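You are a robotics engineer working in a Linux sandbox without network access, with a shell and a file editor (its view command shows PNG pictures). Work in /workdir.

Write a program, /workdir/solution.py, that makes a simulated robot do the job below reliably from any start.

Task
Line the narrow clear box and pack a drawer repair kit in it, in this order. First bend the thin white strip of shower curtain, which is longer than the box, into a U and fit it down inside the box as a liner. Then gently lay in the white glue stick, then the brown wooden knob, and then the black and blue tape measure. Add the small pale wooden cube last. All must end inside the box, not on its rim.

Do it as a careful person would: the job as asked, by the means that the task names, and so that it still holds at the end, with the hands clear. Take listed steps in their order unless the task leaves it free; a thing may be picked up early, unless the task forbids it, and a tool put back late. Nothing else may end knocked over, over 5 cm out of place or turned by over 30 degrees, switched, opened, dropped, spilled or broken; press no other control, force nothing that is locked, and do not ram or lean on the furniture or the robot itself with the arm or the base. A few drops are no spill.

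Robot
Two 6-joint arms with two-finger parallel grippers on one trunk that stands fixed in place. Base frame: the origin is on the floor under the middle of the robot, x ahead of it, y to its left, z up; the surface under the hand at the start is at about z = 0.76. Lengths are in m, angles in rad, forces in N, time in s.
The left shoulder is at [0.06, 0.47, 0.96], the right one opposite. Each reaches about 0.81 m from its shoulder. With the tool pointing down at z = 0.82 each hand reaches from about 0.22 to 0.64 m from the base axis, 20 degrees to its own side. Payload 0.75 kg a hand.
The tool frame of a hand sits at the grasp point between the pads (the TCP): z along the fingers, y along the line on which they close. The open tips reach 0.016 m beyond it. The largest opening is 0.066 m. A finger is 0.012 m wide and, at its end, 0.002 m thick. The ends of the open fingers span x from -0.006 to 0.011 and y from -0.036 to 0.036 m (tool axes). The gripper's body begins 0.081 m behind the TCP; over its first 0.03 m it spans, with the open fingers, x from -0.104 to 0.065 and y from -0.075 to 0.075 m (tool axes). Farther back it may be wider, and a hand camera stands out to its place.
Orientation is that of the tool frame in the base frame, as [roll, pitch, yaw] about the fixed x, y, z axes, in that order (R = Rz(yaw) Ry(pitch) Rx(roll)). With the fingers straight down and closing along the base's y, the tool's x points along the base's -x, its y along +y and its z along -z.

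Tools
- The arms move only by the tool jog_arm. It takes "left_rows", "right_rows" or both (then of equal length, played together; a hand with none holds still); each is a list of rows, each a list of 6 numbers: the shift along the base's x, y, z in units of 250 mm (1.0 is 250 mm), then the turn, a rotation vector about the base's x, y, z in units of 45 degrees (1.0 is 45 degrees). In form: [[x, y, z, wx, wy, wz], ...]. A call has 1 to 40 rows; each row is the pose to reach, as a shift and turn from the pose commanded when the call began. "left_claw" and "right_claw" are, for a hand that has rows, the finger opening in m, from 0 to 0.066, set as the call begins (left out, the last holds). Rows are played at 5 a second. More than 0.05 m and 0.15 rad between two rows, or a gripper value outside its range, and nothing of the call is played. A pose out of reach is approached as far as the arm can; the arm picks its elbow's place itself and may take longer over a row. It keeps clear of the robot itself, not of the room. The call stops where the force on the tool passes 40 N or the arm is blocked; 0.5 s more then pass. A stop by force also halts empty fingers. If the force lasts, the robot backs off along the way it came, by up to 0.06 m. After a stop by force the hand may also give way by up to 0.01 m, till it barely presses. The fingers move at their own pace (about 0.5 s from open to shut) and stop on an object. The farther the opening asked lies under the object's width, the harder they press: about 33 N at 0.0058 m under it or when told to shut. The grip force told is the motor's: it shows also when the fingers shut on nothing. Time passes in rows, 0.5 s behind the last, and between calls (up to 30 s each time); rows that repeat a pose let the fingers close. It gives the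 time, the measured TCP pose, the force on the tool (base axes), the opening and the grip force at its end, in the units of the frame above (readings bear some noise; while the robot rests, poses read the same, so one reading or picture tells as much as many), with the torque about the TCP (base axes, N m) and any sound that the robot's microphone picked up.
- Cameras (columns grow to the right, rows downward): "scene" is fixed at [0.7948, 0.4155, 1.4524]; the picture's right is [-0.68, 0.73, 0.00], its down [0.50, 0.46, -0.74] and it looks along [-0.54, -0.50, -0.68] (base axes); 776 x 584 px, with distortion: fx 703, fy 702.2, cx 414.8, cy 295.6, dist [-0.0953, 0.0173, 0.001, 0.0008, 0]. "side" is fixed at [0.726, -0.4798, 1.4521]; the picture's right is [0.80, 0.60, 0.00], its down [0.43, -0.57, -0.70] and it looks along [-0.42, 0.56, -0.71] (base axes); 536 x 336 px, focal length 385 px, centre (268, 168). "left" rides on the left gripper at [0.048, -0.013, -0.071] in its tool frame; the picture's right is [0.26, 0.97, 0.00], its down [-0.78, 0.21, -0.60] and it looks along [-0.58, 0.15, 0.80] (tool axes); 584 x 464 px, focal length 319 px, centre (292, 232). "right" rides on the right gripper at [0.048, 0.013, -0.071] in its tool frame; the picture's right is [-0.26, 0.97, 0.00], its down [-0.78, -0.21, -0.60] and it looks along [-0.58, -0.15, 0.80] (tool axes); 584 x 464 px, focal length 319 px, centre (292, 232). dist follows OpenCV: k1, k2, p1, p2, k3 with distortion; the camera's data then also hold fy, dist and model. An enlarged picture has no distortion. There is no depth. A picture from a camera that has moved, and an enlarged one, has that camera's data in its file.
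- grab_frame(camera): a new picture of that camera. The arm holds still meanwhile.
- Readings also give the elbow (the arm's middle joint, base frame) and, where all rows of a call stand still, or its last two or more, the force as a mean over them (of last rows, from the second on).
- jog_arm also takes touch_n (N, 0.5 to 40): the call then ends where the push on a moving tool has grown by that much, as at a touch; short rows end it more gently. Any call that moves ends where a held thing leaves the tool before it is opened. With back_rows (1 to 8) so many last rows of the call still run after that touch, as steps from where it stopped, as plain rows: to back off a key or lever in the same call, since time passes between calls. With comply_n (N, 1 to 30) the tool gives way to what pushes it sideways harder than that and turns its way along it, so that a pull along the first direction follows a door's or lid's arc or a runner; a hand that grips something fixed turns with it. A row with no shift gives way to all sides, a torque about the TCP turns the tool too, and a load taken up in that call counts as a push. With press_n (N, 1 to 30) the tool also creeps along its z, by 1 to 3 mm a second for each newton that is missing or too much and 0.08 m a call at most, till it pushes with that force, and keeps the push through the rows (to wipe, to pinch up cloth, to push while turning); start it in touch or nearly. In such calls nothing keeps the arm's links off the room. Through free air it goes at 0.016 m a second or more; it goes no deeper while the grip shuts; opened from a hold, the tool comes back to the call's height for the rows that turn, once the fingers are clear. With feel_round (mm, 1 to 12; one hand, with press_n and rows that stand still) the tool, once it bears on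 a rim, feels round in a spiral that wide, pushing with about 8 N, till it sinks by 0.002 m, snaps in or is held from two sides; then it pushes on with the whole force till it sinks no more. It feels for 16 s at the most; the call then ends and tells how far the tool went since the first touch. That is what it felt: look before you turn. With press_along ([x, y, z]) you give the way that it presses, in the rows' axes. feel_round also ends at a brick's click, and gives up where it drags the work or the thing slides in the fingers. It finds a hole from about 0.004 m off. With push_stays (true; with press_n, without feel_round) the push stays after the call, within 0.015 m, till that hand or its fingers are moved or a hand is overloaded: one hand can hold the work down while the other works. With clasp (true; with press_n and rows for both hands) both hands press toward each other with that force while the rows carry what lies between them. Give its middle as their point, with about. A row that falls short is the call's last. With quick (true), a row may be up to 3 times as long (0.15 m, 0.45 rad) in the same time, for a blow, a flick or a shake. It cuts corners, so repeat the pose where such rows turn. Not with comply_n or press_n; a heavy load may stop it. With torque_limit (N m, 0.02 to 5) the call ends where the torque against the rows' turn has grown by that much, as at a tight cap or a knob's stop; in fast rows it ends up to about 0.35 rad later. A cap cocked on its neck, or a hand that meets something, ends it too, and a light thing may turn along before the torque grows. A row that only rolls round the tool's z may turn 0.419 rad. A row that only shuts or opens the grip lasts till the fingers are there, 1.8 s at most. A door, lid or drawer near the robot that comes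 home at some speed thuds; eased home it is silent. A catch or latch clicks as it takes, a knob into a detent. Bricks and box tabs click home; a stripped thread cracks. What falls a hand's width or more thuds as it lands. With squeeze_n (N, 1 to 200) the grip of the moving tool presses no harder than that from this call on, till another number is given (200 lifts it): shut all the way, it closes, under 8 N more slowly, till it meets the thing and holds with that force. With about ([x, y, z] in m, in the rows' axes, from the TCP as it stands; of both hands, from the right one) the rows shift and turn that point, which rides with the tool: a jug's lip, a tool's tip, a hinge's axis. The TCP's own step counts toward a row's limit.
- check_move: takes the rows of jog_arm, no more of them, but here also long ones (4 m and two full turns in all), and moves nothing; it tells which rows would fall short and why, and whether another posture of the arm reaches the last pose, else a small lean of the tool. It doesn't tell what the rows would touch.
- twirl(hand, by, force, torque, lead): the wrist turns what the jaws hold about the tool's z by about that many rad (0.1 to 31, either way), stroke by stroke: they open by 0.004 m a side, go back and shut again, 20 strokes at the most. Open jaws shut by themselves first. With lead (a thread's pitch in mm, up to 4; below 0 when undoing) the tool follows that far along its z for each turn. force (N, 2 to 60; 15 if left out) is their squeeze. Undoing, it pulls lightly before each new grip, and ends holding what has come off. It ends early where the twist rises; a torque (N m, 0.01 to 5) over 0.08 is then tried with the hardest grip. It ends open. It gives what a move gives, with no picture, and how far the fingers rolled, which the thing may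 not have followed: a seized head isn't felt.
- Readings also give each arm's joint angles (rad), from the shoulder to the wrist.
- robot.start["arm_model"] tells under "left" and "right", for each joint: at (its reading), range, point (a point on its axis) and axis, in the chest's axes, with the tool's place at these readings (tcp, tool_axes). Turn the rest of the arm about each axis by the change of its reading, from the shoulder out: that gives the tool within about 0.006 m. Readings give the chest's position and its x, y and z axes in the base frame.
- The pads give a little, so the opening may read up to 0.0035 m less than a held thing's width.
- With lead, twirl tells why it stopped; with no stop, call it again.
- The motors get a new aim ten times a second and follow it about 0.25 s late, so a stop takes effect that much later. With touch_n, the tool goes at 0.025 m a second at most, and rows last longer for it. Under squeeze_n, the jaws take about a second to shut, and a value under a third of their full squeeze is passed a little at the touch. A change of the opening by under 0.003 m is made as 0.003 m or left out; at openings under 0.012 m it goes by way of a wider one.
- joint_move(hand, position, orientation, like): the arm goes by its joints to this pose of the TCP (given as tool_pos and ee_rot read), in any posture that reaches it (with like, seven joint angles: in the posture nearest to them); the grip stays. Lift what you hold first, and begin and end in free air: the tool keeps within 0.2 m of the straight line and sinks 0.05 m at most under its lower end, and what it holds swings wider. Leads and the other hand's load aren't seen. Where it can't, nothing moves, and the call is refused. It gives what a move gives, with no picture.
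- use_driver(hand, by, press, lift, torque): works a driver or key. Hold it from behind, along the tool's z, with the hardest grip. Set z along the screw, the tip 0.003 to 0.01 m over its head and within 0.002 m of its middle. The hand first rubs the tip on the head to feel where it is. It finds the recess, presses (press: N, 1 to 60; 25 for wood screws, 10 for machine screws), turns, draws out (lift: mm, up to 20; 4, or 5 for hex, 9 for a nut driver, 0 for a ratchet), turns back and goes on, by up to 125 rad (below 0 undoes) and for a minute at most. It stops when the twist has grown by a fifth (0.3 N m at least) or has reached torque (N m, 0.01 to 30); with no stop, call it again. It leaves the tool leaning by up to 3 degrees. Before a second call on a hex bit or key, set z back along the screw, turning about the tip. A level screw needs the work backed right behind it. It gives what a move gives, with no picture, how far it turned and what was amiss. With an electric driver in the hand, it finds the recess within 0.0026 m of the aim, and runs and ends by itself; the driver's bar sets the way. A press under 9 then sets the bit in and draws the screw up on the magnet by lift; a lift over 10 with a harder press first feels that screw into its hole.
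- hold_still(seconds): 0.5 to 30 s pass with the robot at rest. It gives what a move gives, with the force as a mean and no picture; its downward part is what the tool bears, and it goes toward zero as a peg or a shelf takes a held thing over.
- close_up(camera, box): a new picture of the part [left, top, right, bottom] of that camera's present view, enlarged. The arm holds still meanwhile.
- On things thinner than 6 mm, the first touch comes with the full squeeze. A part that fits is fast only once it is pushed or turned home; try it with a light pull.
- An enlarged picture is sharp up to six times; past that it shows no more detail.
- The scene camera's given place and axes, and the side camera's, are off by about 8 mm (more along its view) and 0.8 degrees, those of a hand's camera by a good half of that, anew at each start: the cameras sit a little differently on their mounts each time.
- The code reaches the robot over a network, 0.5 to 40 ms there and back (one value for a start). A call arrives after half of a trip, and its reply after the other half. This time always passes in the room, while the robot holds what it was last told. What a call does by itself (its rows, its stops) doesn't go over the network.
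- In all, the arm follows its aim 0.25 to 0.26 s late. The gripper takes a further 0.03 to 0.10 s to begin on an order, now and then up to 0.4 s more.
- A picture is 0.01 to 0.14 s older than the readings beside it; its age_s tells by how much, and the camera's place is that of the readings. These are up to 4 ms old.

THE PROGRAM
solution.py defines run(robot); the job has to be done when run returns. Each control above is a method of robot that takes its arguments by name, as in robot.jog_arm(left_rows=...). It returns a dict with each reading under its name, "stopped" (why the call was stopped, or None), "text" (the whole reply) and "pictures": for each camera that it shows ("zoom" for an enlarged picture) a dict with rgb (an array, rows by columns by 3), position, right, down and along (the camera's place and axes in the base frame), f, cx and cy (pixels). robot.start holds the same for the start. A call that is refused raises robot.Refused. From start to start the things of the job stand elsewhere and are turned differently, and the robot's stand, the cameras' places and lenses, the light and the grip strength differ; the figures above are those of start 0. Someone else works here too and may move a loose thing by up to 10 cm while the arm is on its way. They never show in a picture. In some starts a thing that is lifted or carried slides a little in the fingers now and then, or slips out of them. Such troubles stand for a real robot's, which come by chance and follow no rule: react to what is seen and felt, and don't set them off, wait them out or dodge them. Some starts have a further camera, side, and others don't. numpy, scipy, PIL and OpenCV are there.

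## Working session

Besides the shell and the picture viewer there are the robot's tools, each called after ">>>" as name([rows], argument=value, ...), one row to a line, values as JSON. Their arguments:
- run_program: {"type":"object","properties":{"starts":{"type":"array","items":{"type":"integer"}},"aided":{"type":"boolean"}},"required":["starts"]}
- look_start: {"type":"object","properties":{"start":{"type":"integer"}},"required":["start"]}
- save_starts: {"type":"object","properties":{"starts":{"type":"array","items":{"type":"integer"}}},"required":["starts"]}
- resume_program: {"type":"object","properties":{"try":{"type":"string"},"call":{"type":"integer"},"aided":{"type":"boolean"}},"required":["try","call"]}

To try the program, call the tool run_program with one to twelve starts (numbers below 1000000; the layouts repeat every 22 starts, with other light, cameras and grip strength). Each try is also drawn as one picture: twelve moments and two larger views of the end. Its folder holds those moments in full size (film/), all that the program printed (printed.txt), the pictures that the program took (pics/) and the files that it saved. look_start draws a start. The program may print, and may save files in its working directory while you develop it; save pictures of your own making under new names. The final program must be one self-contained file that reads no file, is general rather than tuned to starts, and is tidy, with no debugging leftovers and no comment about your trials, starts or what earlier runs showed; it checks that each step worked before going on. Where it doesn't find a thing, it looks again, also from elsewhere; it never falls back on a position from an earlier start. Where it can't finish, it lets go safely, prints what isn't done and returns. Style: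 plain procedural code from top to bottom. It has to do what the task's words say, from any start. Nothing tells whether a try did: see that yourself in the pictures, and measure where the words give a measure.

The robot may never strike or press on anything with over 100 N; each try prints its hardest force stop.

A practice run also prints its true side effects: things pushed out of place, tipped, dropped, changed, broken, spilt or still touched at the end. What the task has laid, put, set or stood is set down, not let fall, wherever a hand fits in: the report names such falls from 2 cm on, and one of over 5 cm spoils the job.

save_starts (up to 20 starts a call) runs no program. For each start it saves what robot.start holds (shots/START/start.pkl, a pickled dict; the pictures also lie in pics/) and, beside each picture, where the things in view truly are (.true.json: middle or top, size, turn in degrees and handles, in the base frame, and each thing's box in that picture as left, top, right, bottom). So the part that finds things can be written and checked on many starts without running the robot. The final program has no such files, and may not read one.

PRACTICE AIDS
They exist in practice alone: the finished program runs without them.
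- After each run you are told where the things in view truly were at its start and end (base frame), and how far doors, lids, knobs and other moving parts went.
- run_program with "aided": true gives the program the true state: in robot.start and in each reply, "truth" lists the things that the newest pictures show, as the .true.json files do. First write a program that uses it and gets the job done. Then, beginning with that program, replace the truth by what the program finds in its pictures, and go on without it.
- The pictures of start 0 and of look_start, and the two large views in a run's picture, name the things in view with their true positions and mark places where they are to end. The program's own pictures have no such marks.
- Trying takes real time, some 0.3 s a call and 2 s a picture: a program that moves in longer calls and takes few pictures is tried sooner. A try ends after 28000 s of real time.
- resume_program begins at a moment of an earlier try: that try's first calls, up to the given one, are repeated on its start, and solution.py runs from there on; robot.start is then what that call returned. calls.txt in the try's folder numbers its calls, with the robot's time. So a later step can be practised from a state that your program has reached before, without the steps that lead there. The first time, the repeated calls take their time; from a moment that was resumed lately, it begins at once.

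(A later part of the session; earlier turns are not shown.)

```bash
cd /workdir; wc -l src/*.py; cat src/0*.py src/1*.py src/2*.py src/3*.py
```

```text
   45 src/10_head.py
  143 src/20_arm.py
  173 src/30_cal.py
  239 src/40_see.py
  185 src/50_plan.py
  160 src/60_track.py
  217 src/70_liner.py
  216 src/80_pack.py
 1378 total
import itertools

import cv2
import numpy as np
from scipy import ndimage, optimize
from scipy.spatial import ConvexHull
from scipy.spatial.transform import Rotation

HANDS = ("right", "left")
SIDE = {"right": -1.0, "left": 1.0}
UP = np.array([0.0, 0.0, 1.0])
DOWN = np.diag([-1.0, 1.0, -1.0])         # fingers straight down, closing along the base's y
OPEN = 0.066
TIP = np.array([0.0032, 0.0, 0.016])      # middle of the fingertips in the tool frame
JOINTS = [0, 1, 3, 4, 5, 6]               # the readings hold a dummy third joint
FRICTION = np.array([2.5, 8.0, 6.0, 2.0, 3.5, 2.5]) * 1e-3    # rad that a joint trails its command
STRAIN = np.array([0.0, 0.028, 0.0, 0.0, 0.0, 0.0])            # and so much more for each metre of reach

state = {}   # the robot, its last readings, the arms' models and what is known of the table


class Trouble(Exception):
    """A step that could not be done."""


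def turn(vector):
    return Rotation.from_rotvec(vector).as_matrix()


def turn_of(matrix):
    return Rotation.from_matrix(matrix).as_rotvec()


def unit(v):
    return v / np.linalg.norm(v, axis=-1, keepdims=True)


def heading(yaw):
    return np.array([np.cos(yaw), np.sin(yaw), 0.0])


def upright(matrix):
    u, _, v = np.linalg.svd(matrix)
    return u @ v


# ---------------------------------------------------------------- arms

def make_arm(start, hand):
    """The arm's geometry, with no joint offsets or camera shift known yet."""
    model, chest = start["arm_model"][hand], np.array(start["chest position"])
    return dict(at=np.array(model["at"])[JOINTS], point=np.array(model["point"])[JOINTS] + chest,
                axis=unit(np.array(model["axis"])[JOINTS]), range=np.array(model["range"])[JOINTS],
                tcp=np.array(model["tcp"]) + chest, axes=upright(np.array(model["tool_axes"]).T),
                error=np.zeros(12), play=np.zeros(6))


def forward(arm, q):
    """Place, axes and Jacobian of the tool at these joint angles."""
    R, shift, axes, points = np.eye(3), np.zeros(3), [], []
    for step, point, axis in zip(turn(arm["axis"] * (q - arm["at"])[:, None]), arm["point"], arm["axis"]):
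        axes.append(R @ axis)
        points.append(R @ point + shift)
        shift, R = shift + R @ (point - step @ point), R @ step
    p, axes = R @ arm["tcp"] + shift, np.array(axes)
    return p, R @ arm["axes"], np.vstack([np.cross(axes, p - np.array(points)).T, axes.T])


def inverse(arm, p, R, q):
    """Joint angles near q that give this pose, or None."""
    for _ in range(40):
        at, axes, J = forward(arm, q)
        miss = np.r_[p - at, turn_of(R @ axes.T)]
        if np.abs(miss).max() < 2e-5:
            return q
        step = np.linalg.solve(J.T @ J + 1e-5 * np.eye(6), J.T @ miss)
        q = q + step * min(1.0, 0.4 / np.abs(step).max())
        q[2] = max(q[2], 0.1)
    return None


def read_joints(hand):
    """The joint angles as the motors read them, refined by the finer reading of the tool's pose."""
    reply = state["reply"]
    q = np.array(reply[hand + "_joint angles"])[JOINTS]
    R = Rotation.from_euler("xyz", reply[hand + "_ee_rot"]).as_matrix()
    at, axes, J = forward(state[hand], q)
    miss = np.r_[(np.array(reply[hand + "_tool_pos"]) - at) * 10, turn_of(R @ axes.T)]
    J = J * np.array([10, 10, 10, 1, 1, 1])[:, None]
    return q + np.linalg.solve(J.T @ J + np.eye(6), J.T @ miss)


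def tool_pose(hand):
    """Where the tool truly is."""
    return forward(state[hand], read_joints(hand) + state[hand]["error"][:6])[:2]


def gap(hand):
    return state["reply"][hand + "_finger_gap"]


def posture(hand, p, R, near=None, elbow=0.5):
    """The readings that put the tool truly at this pose, or None where that is at the edge of the arm's reach."""
    arm = state[hand]
    if near is None:
        out = p - arm["point"][0]
        yaw = np.arctan2(R[1, 1], R[0, 1]) - np.pi / 2
        swing = -SIDE[hand] * np.arctan2(out[1], out[0])
        roll = swing + SIDE[hand] * yaw
        near = np.array([swing, 0.3, 1.4, 0.0, 1.4, np.arctan2(np.sin(roll), np.cos(roll))])
    q = inverse(arm, p, R, near + arm["error"][:6])
    if q is None:
        return None
    q = q - arm["error"][:6]
    inside = np.all(q > arm["range"][:, 0] + 0.08) and np.all(q < arm["range"][:, 1] - 0.08)
    return q if inside and q[2] > elbow else None


def play(hand, path, claw=None, pressing=False, **options):
    """Run through these joint readings, each joint led by as much as its friction makes it trail."""
    arm = state[hand]
    for first in range(0, len(path), 22):      # so few that no call turns the tool half round
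        q = before = read_joints(hand)
        origin, axes, _ = forward(arm, q + arm["play"])
        lead, rows = arm["play"], [np.zeros(6)]
        for target in path[first:first + 22]:
            most = FRICTION + STRAIN * np.linalg.norm((forward(arm, target)[0] - arm["point"][0])[:2])
            lead = np.clip(lead + 8 * (target - q), -most, most)
            q = target
            p, R, _ = forward(arm, q + lead)
            row = np.r_[p - origin, turn_of(R @ axes.T)]
            step = row - rows[-1]
            parts = int(max(np.linalg.norm(step[:3]) / 0.048, np.linalg.norm(step[3:]) / 0.145)) + 1
            rows += [row - step * k / parts for k in range(parts - 1, -1, -1)]
        call = {hand + "_rows": (np.array(rows[1:41]) / np.repeat([0.25, np.pi / 4], 3)).tolist(), **options}
        if claw is not None:
            call[hand + "_claw"] = float(claw)
        reply = state["reply"] = state["robot"].jog_arm(**call)
        now = read_joints(hand)
        if reply["stopped"] or "approached as far" in reply["text"]:
            arm["play"] = np.zeros(6)
            return reply["stopped"] or "out of reach"
        arm["play"] = q + lead - now
        if not pressing:
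            arm["play"] = np.where(np.abs(now - before) > 0.004, lead, np.clip(arm["play"], -most, most))
    return None


def line(hand, poses, step):
    """Joint readings along straight lines through these poses, by the joints where a line leaves the reach."""
    q, (p0, R0), path = read_joints(hand), tool_pose(hand), []
    for p1, R1 in poses:
        w = turn_of(R1 @ R0.T)
        count = int(max(np.linalg.norm(p1 - p0) / step, np.linalg.norm(w) / (4 * step))) + 1
        part = [q]
        for k in np.arange(1, count + 1) / count:
            part.append(posture(hand, p0 + k * (p1 - p0), turn(k * w) @ R0, part[-1], elbow=0.4))
            if part[-1] is None or np.abs(part[-1] - part[-2]).max() > 0.5:
                end = posture(hand, p1, R1, elbow=0.4)
                if end is None:
                    raise Trouble("a place is out of the %s arm's reach" % hand)
                part = list(np.linspace(q, end, max(count, int(np.abs(end - q).max() / 0.08) + 1) + 1))
                break
        path += part[1:]
        q, p0, R0 = path[-1], p1, R1
    return path


def move(hand, p, R, step=0.03, within=None, **options):
    """Move straight to a pose and, if asked, correct it till it is that near. Returns why it stopped, or None."""
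    stopped = play(hand, line(hand, [(p, R)], step), **options)
    before = np.inf
    for _ in range(4 if within else 0):
        at, axes = tool_pose(hand)
        miss = max(np.linalg.norm(p - at), 0.1 * np.linalg.norm(turn_of(R @ axes.T)))
        if stopped or miss < within or at[2] - p[2] > max(0.003, 0.7 * before):     # something holds it up
            break
        stopped, before = play(hand, line(hand, [(p, R)], step)), miss
    return stopped


def grip(hand, opening, rows=3, **options):
    """Set the fingers while the arm keeps its command."""
    call = {hand + "_rows": [[0.0] * 6] * rows, hand + "_claw": float(opening)}
    before = read_joints(hand)
    state["reply"] = state["robot"].jog_arm(**call, **options)
    state[hand]["play"] = state[hand]["play"] + before - read_joints(hand)


# ---------------------------------------------------------------- cameras

def camera_axes(picture):
    return upright(np.array([picture["right"], picture["down"], picture["along"]]).T)


def place_camera(view, error):
    """True place and axes of a hand's camera, given the joint offsets and the camera's shift on its mount."""
    p, R, _ = forward(state[view["hand"]], view["q"] + error[:6])
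    return p + R @ (view["mount"] + error[6:9]), R @ turn(error[9:]) @ view["mount_axes"]


def take_picture(hand):
    """A picture of the hand's camera, with the camera's true pose."""
    robot = state["robot"]
    state["reply"] = robot.hold_still(seconds=0.5)
    picture = robot.grab_frame(camera=hand)["pictures"][hand]
    q = read_joints(hand)
    p, R, _ = forward(state[hand], q)
    view = dict(hand=hand, q=q, gap=gap(hand), rgb=np.asarray(picture["rgb"]), f=picture["f"],
                centre=np.array([picture["cx"], picture["cy"]]) - 0.5,
                mount=(np.array(picture["position"]) - p) @ R, mount_axes=R.T @ camera_axes(picture))
    view["C"], view["R"] = place_camera(view, state[hand]["error"])
    return view


def project(view, points):
    local = (points - view["C"]) @ view["R"]
    return local[..., :2] / np.maximum(local[..., 2:], 1e-3) * view["f"] + view["centre"]


def sight(view, pixels):
    """The directions of these pixels in the camera's own axes."""
    flat = (pixels - view["centre"]) / view["f"]
    return unit(np.concatenate([flat, np.ones_like(flat[..., :1])], axis=-1))


def back_project(view, pixels, height):
    ray = sight(view, pixels) @ view["R"].T
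    return view["C"] + ray * (height - view["C"][2]) / np.minimum(ray[..., 2:], -1e-3)


def find_fingertips(views):
    """The open fingers' outline in a hand's pictures, and the pixel in the middle of each fingertip's edge."""
    bright = np.percentile([view["rgb"].max(axis=2) for view in views], 75, axis=0).astype(np.float32)
    level = 0.5 * (np.percentile(bright, 5) + np.percentile(bright, 70))
    fine = cv2.resize(bright, None, fx=4, fy=4, interpolation=cv2.INTER_CUBIC) < level
    edges = []
    for outline in cv2.findContours(fine.astype(np.uint8), cv2.RETR_EXTERNAL, cv2.CHAIN_APPROX_NONE)[0]:
        corners = (cv2.approxPolyDP(outline, 5, True)[:, 0] + 0.5) / 4 - 0.5
        edges += zip(corners, np.roll(corners, 1, axis=0))
    edges = np.array(edges)
    ends = back_project(dict(views[0], C=views[0]["mount"] * [1, 1, -1], R=views[0]["mount_axes"] * [[1], [1], [-1]]),
                        edges, -TIP[2])[..., :2]
    tips = []
    for side in (-1, 1):
        miss = (np.linalg.norm(np.abs(ends[:, 0] - ends[:, 1]) - [0.01, 0], axis=1)
                + 0.25 * np.linalg.norm(ends.mean(axis=1) - [TIP[0], side * OPEN / 2], axis=1))
        if miss.min() < 0.006:
            tips.append((TIP + [0, side * views[0]["gap"] / 2, 0], edges[miss.argmin()].mean(axis=0)))
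    return bright < level, tips


def find_features(view, fingers):
    free = cv2.dilate(fingers.astype(np.uint8), np.ones((11, 11), np.uint8)) == 0
    sift = cv2.SIFT_create(1000, contrastThreshold=0.008, edgeThreshold=8, enable_precise_upscale=True)
    points, words = sift.detectAndCompute(cv2.cvtColor(view["rgb"], cv2.COLOR_RGB2GRAY), free.astype(np.uint8))
    if len(points) < 2:
        return np.eye(3), np.eye(3, 128, dtype=np.float32), np.ones(3)
    return (sight(view, np.array([point.pt for point in points])), np.sqrt(words / words.sum(axis=1, keepdims=True)),
            np.array([max(1.0, point.size / 4) for point in points]))


def match_features(views, features, slack):
    """Like features of two pictures whose rays meet, to within slack (rad), at about the table's level."""
    matches = []
    for a, b in itertools.combinations(range(len(views)), 2):
        base = views[b]["C"] - views[a]["C"]
        if np.linalg.norm(base) < 0.02:
            continue
        likeness = features[a][1] @ features[b][1].T
        i, j = np.arange(len(likeness)), likeness.argmax(axis=1)
        best, mutual = likeness[i, j], likeness.argmax(axis=0)[j] == i
        likeness[i, j] = 0
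        keep = mutual & (1 - best < 0.7 * (1 - likeness.max(axis=1)))
        i, j = i[keep], j[keep]
        ray_a, ray_b = features[a][0][i] @ views[a]["R"].T, features[b][0][j] @ views[b]["R"].T
        point, miss = meet(views[a]["C"], ray_a, views[b]["C"], ray_b)
        keep = (np.abs(miss) < slack) & (np.abs(point[:, 2] - 0.8) < 0.1 + 2 * slack)
        if keep.sum() >= 5:
            matches += [(a, b, *features[a][0][k], *features[b][0][m], max(features[a][2][k], features[b][2][m]))
                        for k, m in zip(i[keep], j[keep])]
    return np.array(matches).reshape(-1, 9)


def meet(from_a, ray_a, from_b, ray_b):
    """Where pairs of rays come nearest, and the angle by which they miss each other."""
    base, normal = from_b - from_a, np.cross(ray_a, ray_b)
    reach = (np.cross(base, ray_b) * normal).sum(axis=1) / ((normal ** 2).sum(axis=1) + 1e-12)
    lever = np.hypot(np.linalg.norm(np.cross(base, ray_a), axis=1), np.linalg.norm(np.cross(base, ray_b), axis=1))
    return from_a + reach[:, None] * ray_a, (normal * base).sum(axis=1) / (lever + 1e-9)


def calibrate(views):
    """Fit both arms' joint offsets and camera mounts so that the pictures agree; then measure the table's level."""
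    spread = np.tile([0.02, 0.01, 0.01, 0.05, 0.05, 0.08] + [0.005] * 3 + [0.01] * 3, 2)
    sample, fingers, tips = {}, {}, {}
    for hand in HANDS:
        own = [view for view in views if view["hand"] == hand]
        sample[hand] = own[0]
        fingers[hand], tips[hand] = find_fingertips(own)
    features = [find_features(view, fingers[view["hand"]]) for view in views]

    def crossings(errors, matches):
        for view in views:
            view["C"], view["R"] = place_camera(view, errors.reshape(2, 12)[HANDS.index(view["hand"])])
        C, R = np.array([view["C"] for view in views]), np.array([view["R"] for view in views])
        a, b = matches[:, :2].T.astype(int)
        return meet(C[a], np.einsum("nij,nj->ni", R[a], matches[:, 2:5]),
                    C[b], np.einsum("nij,nj->ni", R[b], matches[:, 5:8]))

    def misses(errors, matches, scale):
        miss = crossings(errors, matches)[1] * views[0]["f"] / matches[:, 8] / scale
        parts = [np.sign(miss) * np.sqrt(np.log1p(miss ** 2)), errors / spread]
        for hand, error in zip(HANDS, errors.reshape(2, 12)):
            own = dict(sample[hand], C=sample[hand]["mount"] + error[6:9], R=turn(error[9:]) @ sample[hand]["mount_axes"])
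            parts += [project(own, tip) - pixel for tip, pixel in tips[hand]]
        return np.concatenate(parts)

    errors = np.concatenate([state[hand]["error"] for hand in HANDS])
    for slack, scales in ((0.1, (8, 3, 1)), (0.01, (0.7,))):
        matches = match_features(views, features, slack)
        if len(matches) < 100:
            return False
        for scale in scales:
            errors = optimize.least_squares(misses, errors, x_scale=spread, args=(matches, scale), max_nfev=12).x
        points, miss = crossings(errors, matches)
    for hand, error in zip(HANDS, errors.reshape(2, 12)):
        state[hand]["error"] = error
    good = np.abs(miss) * views[0]["f"] < 0.7
    levels = np.arange(0.74, 0.78, 0.0002)
    counts = np.exp(-0.5 * ((points[good & (points[:, 0] < 0.6), 2] - levels[:, None]) / 0.001) ** 2).sum(axis=1)
    state["table"] = levels[(counts == ndimage.maximum_filter(counts, 21)) & (counts >= 0.7 * counts.max())][0]
    return good.sum() > 300


SURVEY = [   # for the right hand, mirrored for the left: x, y, z, lean sideways, lean forward, yaw
    (0.30, -0.12, 1.08, 0.0, 0.0, 0.0), (0.27, -0.04, 1.04, 0.15, 0.15, 0.15), (0.33, -0.02, 0.97, 0.45, -0.1, -0.2),
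    (0.36, -0.06, 0.94, 0.3, -0.45, 0.1), (0.38, -0.10, 0.98, 0.0, 0.1, 0.7), (0.40, -0.16, 1.00, -0.2, 0.2, 1.2),
    (0.35, -0.22, 0.95, -0.3, 0.3, 0.5), (0.30, -0.24, 1.02, 0.1, 0.35, 0.0), (0.40, -0.22, 0.94, 0.4, 0.2, -0.5),
    (0.42, -0.28, 1.02, 0.1, 0.1, -1.0), (0.32, -0.34, 1.00, -0.1, -0.1, -0.3), (0.30, -0.36, 1.06, 0.0, 0.25, 0.3)]


def survey_pose(hand, x, y, z, sideways, ahead, yaw):
    mirror = -SIDE[hand]
    return np.array([x, mirror * y, z]), turn([mirror * sideways, 0, 0]) @ turn([0, ahead, 0]) @ turn(mirror * yaw * UP) @ DOWN


def park(hand):
    move(hand, *survey_pose(hand, *SURVEY[-1]))


def survey():
    """Look over the table from many sides with each hand in turn."""
    views = []
    park("left")
    for hand in HANDS:
        for stop in SURVEY:
            move(hand, *survey_pose(hand, *stop), claw=OPEN)
            views.append(take_picture(hand))
    return views
cat: 'src/0*.py': No such file or directory
```

```bash
cd /workdir; ls src dev; cat dev/mk.sh dev/dbg.py dev/brief.sh
```

```text
dev:
ba0.py
ba1.py
base.py
brief.sh
crop.py
data.py
dbg.py
e1.py
e10.py
e11.py
e12.py
e13.py
e14.py
e15.py
e16.py
e17.py
e18.py
e19.py
e2.py
e20.py
e21.py
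e22.py
e23.py
e24.py
e25.py
e26.py
e3.py
e4.py
e5.py
e6.py
e7.py
e8.py
e9.py
fm.py
fm2.py
fm3.py
fric.py
fric2.py
hang.py
held.py
kin.py
lay.py
lib.py
mk.sh
mont.py
ov.py
pnp.py
pnp2.py
src_v3
src_v4
sub.py
t1.py
t10.py
t11.py
t12.py
t13.py
t14.py
t15.py
t16.py
t17.py
t18.py
t19.py
t2.py
t20.py
t21.py
t22.py
t23.py
t24.py
t25.py
t26.py
t27.py
t28.py
t29.py
t3.py
t30.py
t31.py
t32.py
t4.py
t5.py
t6.py
t7.py
t8.py
t9.py
vv.py

src:
10_head.py
20_arm.py
30_cal.py
40_see.py
50_plan.py
60_track.py
70_liner.py
80_pack.py
#!/bin/bash
cd /workdir; cat src/[0-9]*.py dev/dbg.py "$@" > solution.py; python3 -m py_compile solution.py


import pickle, time, os, traceback
np.set_printoptions(suppress=True, linewidth=200, precision=4)
LOG = open("log.txt", "w")
TRUE = dict(box="ring box", strip="shower curtain scrap", stick="glue stick", knob="old wooden knob", tape="tape measure", cube="wooden block")
def log(*a):
    print(*a, file=LOG); LOG.flush()
def print(*a, _p=print, **k):
    if "file" in k: return _p(*a, **k)
    log("TROUBLE" if "packed." not in str(a[0]) else "OK", *a)
def dump(name, o):
    pickle.dump(o, open(name, "wb"))
def snap():
    return {k: v for k, v in state.items() if k not in ("robot", "reply")}
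class Spy:
    def __init__(s, r): s.r, s.n, s.start, s.truth = r, 0, r.start, None
    def __getattr__(s, k):
        if k == "Refused": return s.r.Refused
        def f(**a):
            s.n += 1; r = getattr(s.r, k)(**a)
            if "truth" in r and k == "grab_frame": s.truth = {t["name"]: t for t in r["truth"] if "centre" in t}
            if r.get("stopped"): log("STOP call", s.n, r["stopped"], "|", " ".join(l for l in r["text"].split("\n") if not l.startswith(("left_", "right_", "chest", "time_s"))))
            elif "sound" in r["text"] or "microphone" in r["text"] or "heard" in r["text"]: log("SOUND call", s.n, " ".join(l for l in r["text"].split("\n") if not l.startswith(("left_", "right_", "chest", "time_s"))))
            return r
        return f
def wrap(name, show):
    g = globals()[name]
    def f(*a, **k):
        r = g(*a, **k); show(r, *a, **k); return r
    globals()[name] = f
def yaw_of(R): return np.degrees(np.arctan2(R[1, 0], R[0, 0]))
def _move(s, hand, p, R, *a, **k):
    if "table" not in state: return
    at, ax = tool_pose(hand)
    log("  move", hand[0], (p + R @ TIP - state["table"] * UP).round(3), "err", ((at - p) * 1e3).round(1), "%.1f" % np.degrees(np.linalg.norm(turn_of(ax @ R.T))), "F", np.round(state["reply"][hand + "_contact_force"]), "gap", gap(hand), "#%d" % state["robot"].n, s or "")
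wrap("move", _move)
wrap("grip", lambda r, hand, o, **k: log("  grip", hand[0], "%.4f" % o, "gap", gap(hand), "#%d" % state["robot"].n))
COUNT = [0]; CUR = [None]
def _look(v, hand):
    COUNT[0] += 1; v["id"] = COUNT[0]; T = state["robot"].truth
    dump("v%03d.pkl" % COUNT[0], dict({k: x for k, x in v.items() if k not in ("colour", "free", "glare")}, free=np.packbits(v["free"] > 0), truth=T, things={k: dict(x) for k, x in state["things"].items()}, held=state["held"] and dict(state["held"]), cur=CUR[0], tools={h: tool_pose(h) + (gap(h),) for h in HANDS}, call=state["robot"].n))
    o = ""
    if T:
        for n in ["box", state["held"] and state["held"]["name"], CUR[0]][:2 if state["held"] else 3]:
            t = T.get(TRUE.get(n))
            if t and n != "strip": o += " %s %s y%s t%s" % (n, t["centre"], t["yaw"], t["tilt"])
            elif t: o += " strip %s top %s" % (t["centre"], t["top_z"])
    log("  look", COUNT[0], hand[0], o)
wrap("look", _look)
_fit = fit
def fit(name, views, p, R, *a, **k):
    f = _fit(name, views, p, R, *a, **k)
    if not QUIET[0]: log("  fit", name, [v.get("id") for v in views][:6], f["p"].round(4), "y%.1f" % yaw_of(f["R"]), "moved", ((f["p"] - p) * 1e3).round(1), "clear %.2f seen %.2f" % (f["clear"], f["seen"]))
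    return f
QUIET = [False]
_find = find
def find(name, views, *a):
    QUIET[0] = True; f = _find(name, views, *a); QUIET[0] = False
    log("find", name, len(views), f and (f["p"].round(4), round(yaw_of(f["R"]), 1), round(f["clear"], 2), round(f["seen"], 1)))
    return f
def announce(name, before=lambda *a: ""):
    g = globals()[name]
    def f(*a, **k):
        if name not in ("skew_on_rim", "trace_strip"): log(name.upper(), before(*a), "#%d" % state["robot"].n)
        r = g(*a, **k)
        if isinstance(r, (bool, np.bool_, tuple, str)): log(name.upper(), "->", r)
        return r
    globals()[name] = f
for _n in ("spread_strip", "set_down", "stand_up", "plan_liner", "pinch_strip", "skew_on_rim", "trace_strip", "find_box_again", "inspect"): announce(_n)
announce("drape", lambda *a: a); announce("search", lambda n, *a: n); announce("put", lambda *a: a[:3]); announce("lower", lambda g: "room %.4f" % g.get("room", 1))
announce("take", lambda n, p: (n, p["hand"], "lean %.2f" % np.arccos(-p["hold"]["R"][2, 2]), "cost %.1f room %.4f %.4f" % (p["cost"], p["take"]["room"], p["put"]["room"]), state["layout"]))
def _pack(n):
    dump("state_%s.pkl" % n, snap()); CUR[0] = n; return n
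announce("pack", _pack); announce("line_box", lambda: _pack("strip"))
_ch = check_hold
def check_hold(views):
    h = state["held"]; p0, R0 = h["p"].copy(), h["R"].copy(); _ch(views)
    if np.abs(h["p"] - p0).max() > 0: log("SLID", h["name"], ((p0 - h["p"]) * 1e3).round(1), np.degrees(turn_of(h["R"] @ R0.T)).round(0))
def _cal(ok, views): dump("survey.pkl", (None, views)); dump("state.pkl", snap())
wrap("calibrate", _cal)
_run = run
def run(robot):
    try: _run(Spy(robot))
    except Exception: log(traceback.format_exc()); raise
    log("END", state["reply"]["time_s"])
#!/bin/bash
for f in /workdir/runs/$1/log.txt; do echo "== $(basename $(dirname $f))"; grep -E "STOP|TROUBLE|SLID|^SEARCH|TRACE_STRIP|Trouble|Error|FIND_BOX|${2:-XXXX}" $f | sed -E 's/np.float[0-9]+\(([-0-9]*\.[0-9]{0,3})[-0-9e]*\)/\1/g; s/TRACE_STRIP -> //; s/\(the readings.*//; s/; the commanded.*//' | cut -c1-130 | tr '\n' ';'; echo; done
```

```bash
cd /workdir; cat src/40*.py src/50*.py
```

```text
# ---------------------------------------------------------------- finding things

def ring(length, width, corner, height):
    """A level rectangle with round corners, as points all round."""
    angle = (np.repeat(np.arange(4), 7) + np.tile(np.linspace(0, 1, 7), 4)) * np.pi / 2
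    centre = np.repeat([[1, 1], [-1, 1], [-1, -1], [1, -1]], 7, axis=0) * [length / 2 - corner, width / 2 - corner]
    return np.c_[centre + corner * np.c_[np.cos(angle), np.sin(angle)], np.full(28, height)]


def disc(radius, height):
    return ring(2 * radius, 2 * radius, radius, height)


RIM, FLOOR, BOARD = 0.061, 0.0045, 0.009    # over the table
SHAPES = {    # points whose hull is the thing at rest: x along it, z up from what it lies on
    "box": np.vstack([ring(0.162, 0.090, 0.025, 0.0565), ring(0.161, 0.089, 0.025, 0.0595)]),
    "strip": ring(0.208, 0.060, 0.0, 0.001),
    "folded strip": ring(0.08, 0.060, 0.0, 0.004),
    "stick": np.vstack([disc(0.0055, end)[:, ::-1] for end in (-0.05, 0.05)]) + 0.0055 * UP,
    "knob": np.vstack([disc(0.010, 0.0), disc(0.0155, 0.004), disc(0.016, 0.010), disc(0.011, 0.027)]),
    "tape": np.vstack([np.vstack([disc(0.0345, side * 0.0145)[:, [0, 2, 1]], disc(0.026, side * 0.018)[:, [0, 2, 1]],
                                  [[-0.0355, side * 0.0145, -0.032], [0.0355, side * 0.0145, -0.032]]])
                       for side in (-1, 1)]).clip([-1, -1, -0.032]) + 0.032 * UP,
    "cube": np.vstack([ring(0.022, 0.022, 0.0, 0.0), ring(0.022, 0.022, 0.0, 0.024)])}
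STRIPS = ("strip", "folded strip")
FALLEN = dict(knob=turn([0, 1.83, 0]), tape=turn([np.pi / 2, 0, 0]))      # how these lie when they have toppled
STEP = dict(zip(SHAPES, (0.03, 0.05, 0.05, 0.1, 0.4, 0.4, 0.4)))          # a plain edge in each thing's cue
CLEAR = dict(zip(SHAPES, (0.7, 0.5, 0.42, 0.58, 0.45, 0.45, 0.5)))        # share of the outline that has to show


def finger(side, opening):
    """Points whose hull is one finger, in the tool frame."""
    levels = ((0.0, -0.002, 0.009, 0.002), (0.052, -0.021, 0.018, 0.024), (0.075, -0.030, 0.027, 0.028))
    return np.array([(x, side * (opening / 2 + y), TIP[2] - up)
                     for up, back, front, thick in levels for x in (back, front) for y in (0.0, thick)])


def hide(view, points, margin=5):
    """Mark the part of a picture that the hull of these points covers."""
    points = points[(points - view["C"]) @ view["R"][:, 2] > 0.005]
    if len(points) > 2:
        outline = cv2.convexHull(project(view, points).clip(-8000, 8000).astype(np.int32))
        cv2.fillConvexPoly(view["free"], outline, 0.0)
        cv2.polylines(view["free"], [outline], True, 0.0, 2 * margin)


def prepare(view):
    """Add a picture's colours relative to the table's, its glare, and what its own fingers leave free."""
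    p, R, _ = forward(state[view["hand"]], view["q"] + state[view["hand"]]["error"][:6])
    view["free"] = np.ones(view["rgb"].shape[:2], np.float32)
    for side in (-1, 1):
        hide(view, p + finger(side, view["gap"]) @ R.T)
    rgb = view["rgb"].astype(np.float32) + 8
    sample = rgb[view["free"] > 0][::7]
    sample = sample[sample.max(axis=1) > 0.6 * np.percentile(sample.max(axis=1), 90)]
    tint = np.ptp(np.log(sample), axis=1)
    view["colour"] = np.log(rgb / np.median(sample[tint <= np.percentile(tint, 20) + 0.08], axis=0)).astype(np.float32)
    view["glare"] = cv2.GaussianBlur((view["rgb"].min(axis=2) > 247).astype(np.float32), (0, 0), 1)
    return view


def cue(view, name):
    """A picture in which the thing is brighter than its surroundings."""
    red, green, blue = cv2.split(view["colour"])
    if name == "box" or name in STRIPS:
        return (red + green + blue) / 3
    if name == "stick":
        return blue
    if name == "knob":
        like = np.minimum(red - green - 0.3, green - blue + 0.1)
    elif name == "cube":
        like = np.minimum(np.minimum(red - blue - 0.22, 0.35 - red + green), green + 1.1)
    else:
        like = np.maximum(-0.9 - np.maximum(red, green), blue - green - 0.3)
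    return (0.5 + 4 * like).clip(0, 1)


def sample_at(image, pixels):
    pixels = pixels.astype(np.float32)
    return cv2.remap(image, pixels[..., 0], pixels[..., 1], cv2.INTER_LINEAR)


def smooth(image, free, sigma):
    return cv2.GaussianBlur(image * free, (0, 0), sigma) / (cv2.GaussianBlur(free, (0, 0), sigma) + 1e-6)


def silhouette(view, points, count=80):
    """Evenly spread points of the hull's outline as the camera sees it, and the outward normals in the picture."""
    order = cv2.convexHull(project(view, points).astype(np.float32), returnPoints=False)[:, 0]
    corners = points[np.r_[order, order[0]]]
    run = np.r_[0, np.linalg.norm(np.diff(corners, axis=0), axis=1).cumsum()]
    at = (np.arange(count) + 0.5) / count * run[-1]
    along = unit(np.diff(project(view, corners), axis=0)[np.searchsorted(run, at) - 1] + 1e-9)
    return np.array([np.interp(at, run, corners[:, k]) for k in range(3)]).T, along[:, ::-1] * [1, -1]


def edge_scores(name, views, cues, p, R, shifts, turns, size):
    """How well the outline, moved in each of these ways, lies on edges of that size, and how much of it is seen;
    each for the thing's +x, +y, -x and -y side."""
    score, seen = np.zeros((2, len(shifts), 4))
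    for view, image in zip(views, cues):
        points, normals = silhouette(view, p + SHAPES[name] @ R.T)
        pixels = project(view, (points - p) @ turns.transpose(0, 2, 1) + p + shifts[:, None])
        wide = np.clip(size * view["f"] / np.linalg.norm(p - view["C"]), 1.3, 12)
        image = smooth(image, view["free"], 0.6 * wide)
        ends = [pixels + wide * way for way in (-normals, normals, normals[:, ::-1] * [1, -1], normals[:, ::-1] * [-1, 1])]
        inside, outside, ahead, behind = (sample_at(image, end) for end in ends)
        free = sample_at(view["free"], ends[0]) * sample_at(view["free"], ends[1])
        step = inside - outside
        if name in STRIPS:   # white on a table that is white with glare can't show
            free = free * (1 - sample_at(view["glare"], ends[1]))
        if name == "box":    # the clear rim shows as a step either way or as a thin dark line
            step = np.maximum(np.abs(step), 2 * (inside + outside - 2 * sample_at(image, pixels)))
            free = free * (1 - np.prod([sample_at(view["glare"], each) for each in (pixels, *ends[:2])], axis=0))
        step = np.sign(step) * np.maximum(np.abs(step) - np.abs(ahead - behind), 0)
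        local = ((points - p) @ R)[:, :2] / SHAPES[name][:, :2].max(axis=0)
        sides = np.eye(4)[np.c_[local, -local].argmax(axis=1)] / len(points)
        score += (free * np.tanh(step / STEP[name])) @ sides
        seen += free @ sides
    return score, seen


def fit(name, views, p, R, span=0.012, ways=None):
    """Slide and turn a thing's outline onto its edges in the pictures.

    The ways are twists (shift, turn); left out, it moves as on a table. The result holds the pose, how clear the
    edges are (0 to 1) in all and on each side, and how many outlines' worth of them were in view."""
    if ways is None:
        ways = np.eye(6)[[0, 1] if name == "knob" and abs(R[2, 2]) > 0.9 else [0, 1, 5]]
    ways = ways * np.repeat([1.0, 0.7 / np.linalg.norm(SHAPES[name][:, :2], axis=1).max()], 3)
    grid = np.array(list(itertools.product((0, -1, 1, -2, 2, -3, 3)[:7 if len(ways) < 4 else 5], repeat=len(ways)))) @ ways
    views = [view for view in views
             if sample_at(view["free"], project(view, silhouette(view, p + SHAPES[name] @ R.T)[0])[None]).mean() > 0.1]
    cues = [cue(view, name) for view in views]
    for size in np.geomspace(span / 3, {"strip": 0.0008, "folded strip": 0.002}.get(name, 0.0002), 5):
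        shifts, turns = size * grid[:, :3], turn(size * grid[:, 3:])
        score, seen = edge_scores(name, views, cues, p, R, shifts, turns, size * 0.7)
        best = np.argmax(score.sum(axis=1) - 0.002 * np.linalg.norm(grid[:, :3], axis=1))
        p, R = p + shifts[best], turns[best] @ R
    score, seen = score[best], seen[best]
    return dict(p=p, R=R, clear=score.sum() / (seen.sum() + 0.05), sides=score / (seen + 0.03), seen=seen.sum())


def candidates(name, views, low, high, level, lie, count=4):
    """The likeliest poses of a thing that lies in this way, at this level, within a rectangle of the table."""
    cell = 0.002
    points = SHAPES[name] @ lie.T
    foot = np.r_[points[:, :2].mean(axis=0), points[:, 2].min() - SHAPES[name][:, 2].min()]
    points = points - foot
    places = np.stack(np.meshgrid(*(np.arange(a - 0.11, b + 0.11, cell) for a, b in zip(low, high)),
                                  [level + points[:, 2].mean()], indexing="ij"), axis=-1)[:, :, 0]
    total, weight = np.zeros((2,) + places.shape[:2], np.float32)
    for view in views:
        pixels = project(view, places)
        free = cv2.erode(sample_at(view["free"], pixels), np.ones((3, 3)))
        flat = sample_at(smooth(cue(view, name), view["free"], 0.8), pixels)
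        if name == "box" or name in STRIPS:
            free *= 1 - cv2.morphologyEx(sample_at(view["glare"], pixels) * free + 1 - free, cv2.MORPH_OPEN, np.ones((41, 41)))
        if name in STRIPS:
            free *= cv2.erode((flat > -0.5).astype(np.float32), np.ones((5, 5)))
        if name == "box":
            flat = np.tanh(np.hypot(*np.gradient(flat)) / (0.5 * STEP[name]))
        elif name == "stick" or name in STRIPS:
            flat = np.tanh((flat - smooth(flat, free, 3)) / (0.3 * STEP[name]))
        total += flat * free
        weight += free
    total /= weight + 0.3
    best, yaws = np.full((2,) + total.shape, -np.inf)
    reach = int(np.linalg.norm(points[:, :2], axis=1).max() / cell) + 10
    for yaw in np.arange(0, np.pi if lie[2, 2] > 0.9 else 2 * np.pi, 4.0 / (reach - 10)):
        corners = (points @ turn(yaw * UP).T)[:, 1::-1] / cell + reach
        shape = np.zeros((2 * reach + 1,) * 2, np.float32)
        cv2.fillConvexPoly(shape, cv2.convexHull((16 * corners).astype(np.int32)), 1.0, shift=4)
        if name == "box":
            shape = np.hypot(*np.gradient(cv2.GaussianBlur(shape, (0, 0), 1)))
        shape -= cv2.GaussianBlur(shape, (0, 0), 4)
        across = np.tensordot(heading(yaw + np.pi / 2)[:2], np.indices(shape.shape) - reach, 1)
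        score = np.minimum(*(cv2.filter2D(total, -1, shape * (side * across > 0)) for side in (-1, 1)))
        best, yaws = np.maximum(best, score), np.where(score > best, yaw, yaws)
    inside = np.all((places[..., :2] >= low) & (places[..., :2] <= high), axis=-1)
    peaks = np.argwhere(inside & (best == ndimage.maximum_filter(best, 9)))
    peaks = peaks[np.argsort(-best[tuple(peaks.T)])[:count]]
    quarters = np.arange(1 if lie[2, 2] > 0.9 else 4) * np.pi / 2      # toppled things look much alike when turned
    poses = [(np.r_[places[i, j, :2], level], turn((yaws[i, j] + more) * UP)) for i, j in peaks for more in quarters]
    return [(p - R @ foot, R @ lie) for p, R in poses]


def middle(name, thing):
    return thing["p"] + thing["R"] @ SHAPES[name].mean(axis=0)


def over_box(point):
    box = state["things"].get("box")
    return box is not None and np.all(np.abs((point - box["p"]) @ box["R"])[:2] < [0.07, 0.035])


def settle(name, views, found):
    """Fit a thing anew at the level of what it lies on: the box's floor, the wooden board or the table."""
    points = found["p"] + SHAPES[name] @ found["R"].T
    centre, level = middle(name, found), state["table"]
    if name == "box" or name in STRIPS:
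        return found
    if over_box(centre):
        level += FLOOR
    else:
        around = points + 0.008 * unit((points - centre) * [1, 1, 0] + 1e-9)
        around[:, 2] = level + BOARD
        pixels = [project(view, around)[None] for view in views]
        wood = [sample_at(cue(view, "cube"), each) - 0.5 for view, each in zip(views, pixels)]
        level += BOARD * (np.sum(wood * np.array([sample_at(view["free"], each) for view, each in zip(views, pixels)])) > 0)
    rise = level - points[:, 2].min()
    return fit(name, views, found["p"] + rise * UP, found["R"]) if abs(rise) > 0.001 else found


def shows(name, found, share=1.0):
    return found["clear"] > share * CLEAR[name] and found["seen"] > 0.2


def whole(name, found, ends=max):
    """Whether one of a long thing's ends (or, with min, each) shows besides its edges: plain edges are all over."""
    return name not in (*STRIPS, "stick") or min(*found["sides"][1::2], ends(found["sides"][::2])) > 0.25


def merit(found):
    return found["clear"] * found["seen"] / (found["seen"] + 0.3)


def find(name, views, low=(0.2, -0.56), high=(0.6, 0.46)):
    """The thing's pose within a rectangle of the table, or None where these pictures don't show it."""
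    levels = state["table"] + np.array([0.0, BOARD] if name == "stick" else [0.0])
    lies = [np.eye(3), FALLEN[name]] if name in FALLEN else [np.eye(3)]
    fits = [fit(name, views, p, R) for level in levels for lie in lies
            for p, R in candidates(name, views, low, high, level, lie)]
    fits = [settle(name, views, found) for found in fits if found["clear"] > 0.8 * CLEAR[name]]
    ends = min if name == "stick" else max
    fits = [found for found in fits if shows(name, found) and whole(name, found, ends) and found["seen"] > 1.2]
    return max(fits, key=merit, default=None)


# ---------------------------------------------------------------- planning grips

LEANS = (0.15, 0.3, 0.0, 0.45, -0.15, 0.6, -0.3, 0.75, -0.45, -0.6)
GRIPS = {   # width in the fingers, opening on the way to it, the grip's height on the thing and depth in the fingers
    "stick": dict(width=0.010, opening=0.030, height=0.0055, depth=0.003, yaw=0.0, leans=LEANS),
    "knob": dict(width=0.021, opening=0.043, height=0.026, depth=0.009, yaw=0.0, leans=LEANS),
    "tape": dict(width=0.032, opening=0.056, height=0.045, depth=0.017, yaw=0.0, leans=LEANS),
    "cube": dict(width=0.022, opening=0.044, height=0.015, depth=0.009, yaw=0.0, leans=LEANS),
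    "fallen knob": dict(width=0.021, opening=0.046, height=0.024, depth=0.006, yaw=0.0, leans=(-1.83, -1.6, -2.05)),
    "fallen tape": dict(width=0.063, opening=OPEN, height=0.050, depth=0.005, yaw=np.pi / 2, wedge=0.012,
                        leans=(0.8, -0.8, 0.95, -0.95, 0.65, -0.65, 1.1, -1.1))}
TURNS = dict(stick=2, knob=24, tape=2, cube=4)      # the kit in its order, and how many turns of each look alike
RELEASE = 0.007     # the fingers open by this much to let go
TRAVEL = 0.13       # height of the fingertips over the table on their way
BODY = [((-0.025, -0.075, -0.078), (0.025, 0.075, -0.078)), ((0.02, -0.035, -0.073), (0.058, 0.035, -0.073)),
        ((0.065, -0.035, -0.11), (0.065, 0.035, -0.083)), ((-0.098, -0.023, -0.089), (-0.02, 0.023, -0.089)),
        ((-0.118, -0.023, -0.13), (-0.118, 0.023, -0.11))]      # faces of the rail, the camera and the housing
FACES = {name: np.unique(ConvexHull(points).equations.round(5), axis=0) for name, points in dict(
    {name: SHAPES[name] for name in TURNS}, box=np.vstack([ring(0.162, 0.090, 0.024, RIM), ring(0.162, 0.090, 0.024, 0.0)]),
    hollow=np.vstack([ring(0.131, 0.058, 0.014, -0.01), ring(0.160, 0.092, 0.023, 2 * RIM - FLOOR)])).items()}


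def hand_points(opening):
    """Points all over the hand, in the tool frame."""
    parts = [np.mgrid[tuple(slice(a, b + 1e-6, (b - a) / np.ceil((b - a) / 0.008) if b > a else 1)
                            for a, b in zip(*face))].reshape(3, -1).T for face in BODY]
    for side in (-1, 1):
        tip, knee, root = finger(side, opening).reshape(3, 4, 3)
        parts += [np.linspace(tip, knee, 16).reshape(-1, 3), np.linspace(knee, root, 6).reshape(-1, 3)]
    return np.vstack(parts)


def clearance(points, things):
    """For each set of points, how near it comes to these things (up to 0.012 m)."""
    room = np.full(points.shape[:-1], 0.012)
    for name, thing in things.items():
        if name in FACES:
            local = (points - thing["p"]) @ thing["R"]
            near = np.all(np.abs(local) < np.abs(SHAPES[name]).max(axis=0) + 0.012, axis=-1)
            local = np.c_[local[near], np.ones(near.sum())]
            away = (local @ FACES[name].T).max(axis=1)
            if name == "box":
                away = np.maximum(away, -(local @ FACES["hollow"].T).max(axis=1))
            room[near] = np.minimum(room[near], away)
    return room.min(axis=-1)


def tool_axes(yaw, lean=0.0):
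    """Fingers down, with the camera's side toward this heading and the hand leaning that way."""
    return turn(yaw * UP) @ turn([0, lean, 0]) @ np.diag([1.0, -1.0, -1.0])


def make_hold(style, lean):
    """A way to hold a thing: the tool's pose in the thing's own frame, and the fingers' opening on it."""
    R = tool_axes(style["yaw"], lean)
    p = style["height"] * UP - R @ (TIP - style["depth"] * UP)
    p[2] = max(p[2], 0.002 + 0.006 * abs(np.sin(lean)) - (R @ TIP)[2])
    return dict(p=p, R=R, width=style["width"], wedge=style.get("wedge", 0.0))


def grip_pose(hold, thing):
    """The tool's pose when it holds a thing that has this pose."""
    return thing["p"] + thing["R"] @ hold["p"], thing["R"] @ hold["R"]


def way_out(R):
    """The steepest way up that leaves a thing between the fingers untouched."""
    return unit(UP - R[:, 1] * R[2, 1])


def raised(p, R, height=TRAVEL):
    """This place of the tool, lifted till the fingertips are at least that high over the table."""
    return p + UP * max(0.0, state["table"] + height - (p + R @ TIP)[2])


def strain(hand, p, R):
    """A cost for how far a pose stretches or twists the arm; endless out of reach."""
    if np.linalg.norm(p - 0.2 * R[:, 2] - state[hand]["point"][1]) > 0.605:
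        return np.inf
    q = posture(hand, p, R)
    return np.inf if q is None else (max(0.0, 1.0 - q[2]) / 0.25) ** 2 + (max(0.0, 0.7 - q[2]) / 0.06) ** 2 + (q[5] / 2.2) ** 4


def best_grip(hand, name, hold, choices, opening, things):
    """Of these poses of a thing, the one at which the hand has the most room and ease; and its cost."""
    others = {each: thing for each, thing in things.items() if each != name}
    poses = [grip_pose(hold, choice) for choice in choices]
    shell = hand_points(opening)
    points = np.array([p + shell @ R.T for p, R in poses])
    ways = np.array([way_out(R) for _, R in poses])[:, None]
    room = np.min([clearance(points + rise * ways, others) for rise in (0.0, 0.02, 0.04)], axis=0)
    over = points[..., 2] - state["table"] + np.where(shell[:, 2] < -0.06, -0.008, 0.006)
    room = np.minimum(room, over.min(axis=1))
    costs = np.where(room < -0.002, np.inf, (np.maximum(0.0, 0.008 - room) / 0.002) ** 2)
    costs += [choice.get("cost", 0.0) for choice in choices]
    best = dict(cost=np.inf)
    for k in np.argsort(costs):
        if costs[k] >= best["cost"]:
            break
        p, R = poses[k]
        cost = costs[k] + strain(hand, raised(p, R), R)
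        if cost < best["cost"] and strain(hand, p, R) < np.inf:
            best = dict(choices[k], cost=cost, room=room[k])
    return best


def spot(name, things, layout):
    """Where a thing is to go, in the box's frame: the stick along one wall, the knob at one end, the tape behind
    it, and the cube on the knob, as the floor is full by then."""
    end, side = layout
    if name == "stick":
        return np.array([0.0, side * 0.019, FLOOR + 0.002])
    if name == "knob":
        return np.array([end * 0.039, -side * 0.004, FLOOR])
    knob = (things["knob"]["p"] - things["box"]["p"] + SHAPES["knob"] @ things["knob"]["R"].T) @ things["box"]["R"]
    if name == "tape":
        return np.array([-end * np.clip(0.058 - end * knob[:, 0].mean(), 0.016, 0.027), -side * 0.003, FLOOR])
    return np.r_[knob[:, :2].mean(axis=0), knob[:, 2].max()]


def fallen(name, things):
    return name in FALLEN and things[name]["R"][2, 2] < 0.7


def box_goals(name, things, layout):
    """The poses in which a thing may be let go in the box."""
    rolls = dict(stick=np.arange(-0.5, 0.51, 0.1), knob=(-0.24, -0.12, 0.0, 0.12, 0.24)).get(name, (0.0,))
    turns = 24 if name == "cube" else TURNS[name]
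    lie = FALLEN[name] if name == "knob" and fallen(name, things) else np.eye(3)
    box, centre = things["box"], SHAPES[name].mean(axis=0)
    place = spot(name, things, layout) + (0.001 - ((SHAPES[name] - centre) @ lie[2]).min()) * UP
    choices = []
    for yaw, roll in itertools.product(np.arange(turns) * 2 * np.pi / turns, rolls):
        pose, rest = (dict(p=box["p"] + box["R"] @ place - R @ centre, R=R)
                      for R in (box["R"] @ turn(yaw * UP) @ turn([each, 0, 0]) @ lie for each in (roll, 0.0)))
        choices.append(dict(pose, rest=rest, cost=(roll / (0.5 if name == "stick" else 0.14)) ** 2))
    return choices


def tipped_up(tape, angle=np.pi / 2):
    """The pose of the toppled tape measure when it is tipped by this angle over the edge of its base."""
    side = np.sign(tape["R"][2, 1])
    edge, R = tape["p"] - 0.0145 * side * tape["R"][:, 1], turn(-side * angle * tape["R"][:, 0])
    return dict(p=edge + R @ (tape["p"] - edge) - 0.003 * np.sin(angle) * UP, R=R @ tape["R"])


def plan_take(hand, name, style, hold, things):
    thing = things[name]
    choices = [dict(p=thing["p"], R=thing["R"] @ turn(2 * np.pi * k / TURNS[name] * UP)) for k in range(TURNS[name])]
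    plans = []
    for share in (1.0, 0.5):
        opening = style["width"] + share * (style["opening"] - style["width"])
        take = best_grip(hand, name, hold, choices, opening, things)
        plans.append(dict(take, opening=opening, cost=take["cost"] + 6 * (1 - share)))
    return min(plans, key=lambda take: take["cost"])


def plan_move(name, things, layout):
    """The hand and the hold with which a thing is best brought into the box, or the toppled tape measure stood up."""
    style = GRIPS["fallen " + name if fallen(name, things) else name]
    goals, best = box_goals(name, things, layout), dict(cost=np.inf)
    for lean, hand in itertools.product(style["leans"], HANDS):
        cost, hold = ((abs(lean) - abs(style["leans"][0])) / 0.35) ** 2 + (lean < 0), make_hold(style, lean)
        cost += 2 * state["tried"].count((name, hand, lean))
        if cost < best["cost"]:
            take = plan_take(hand, name, style, hold, things)
            if cost + take["cost"] < best["cost"]:
                ends = [tipped_up(take)] if hold["wedge"] else goals
                put = best_grip(hand, name, hold, ends, hold["width"] + RELEASE, things)
                if cost + take["cost"] + put["cost"] < best["cost"]:
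                    best = dict(cost=cost + take["cost"] + put["cost"], hand=hand, lean=lean, hold=hold, take=take, put=put)
    return best


def packing_cost(layout):
    """How awkward it would be to put the rest of the kit in, one thing after another."""
    things, total = dict(state["things"]), 0.0
    for name in TURNS:
        if name not in state["packed"]:
            total += min(plan_move(name, things, layout)["cost"], 100.0)
            box = things["box"]
            things[name] = dict(p=box["p"] + box["R"] @ spot(name, things, layout), R=box["R"])
    return total
```

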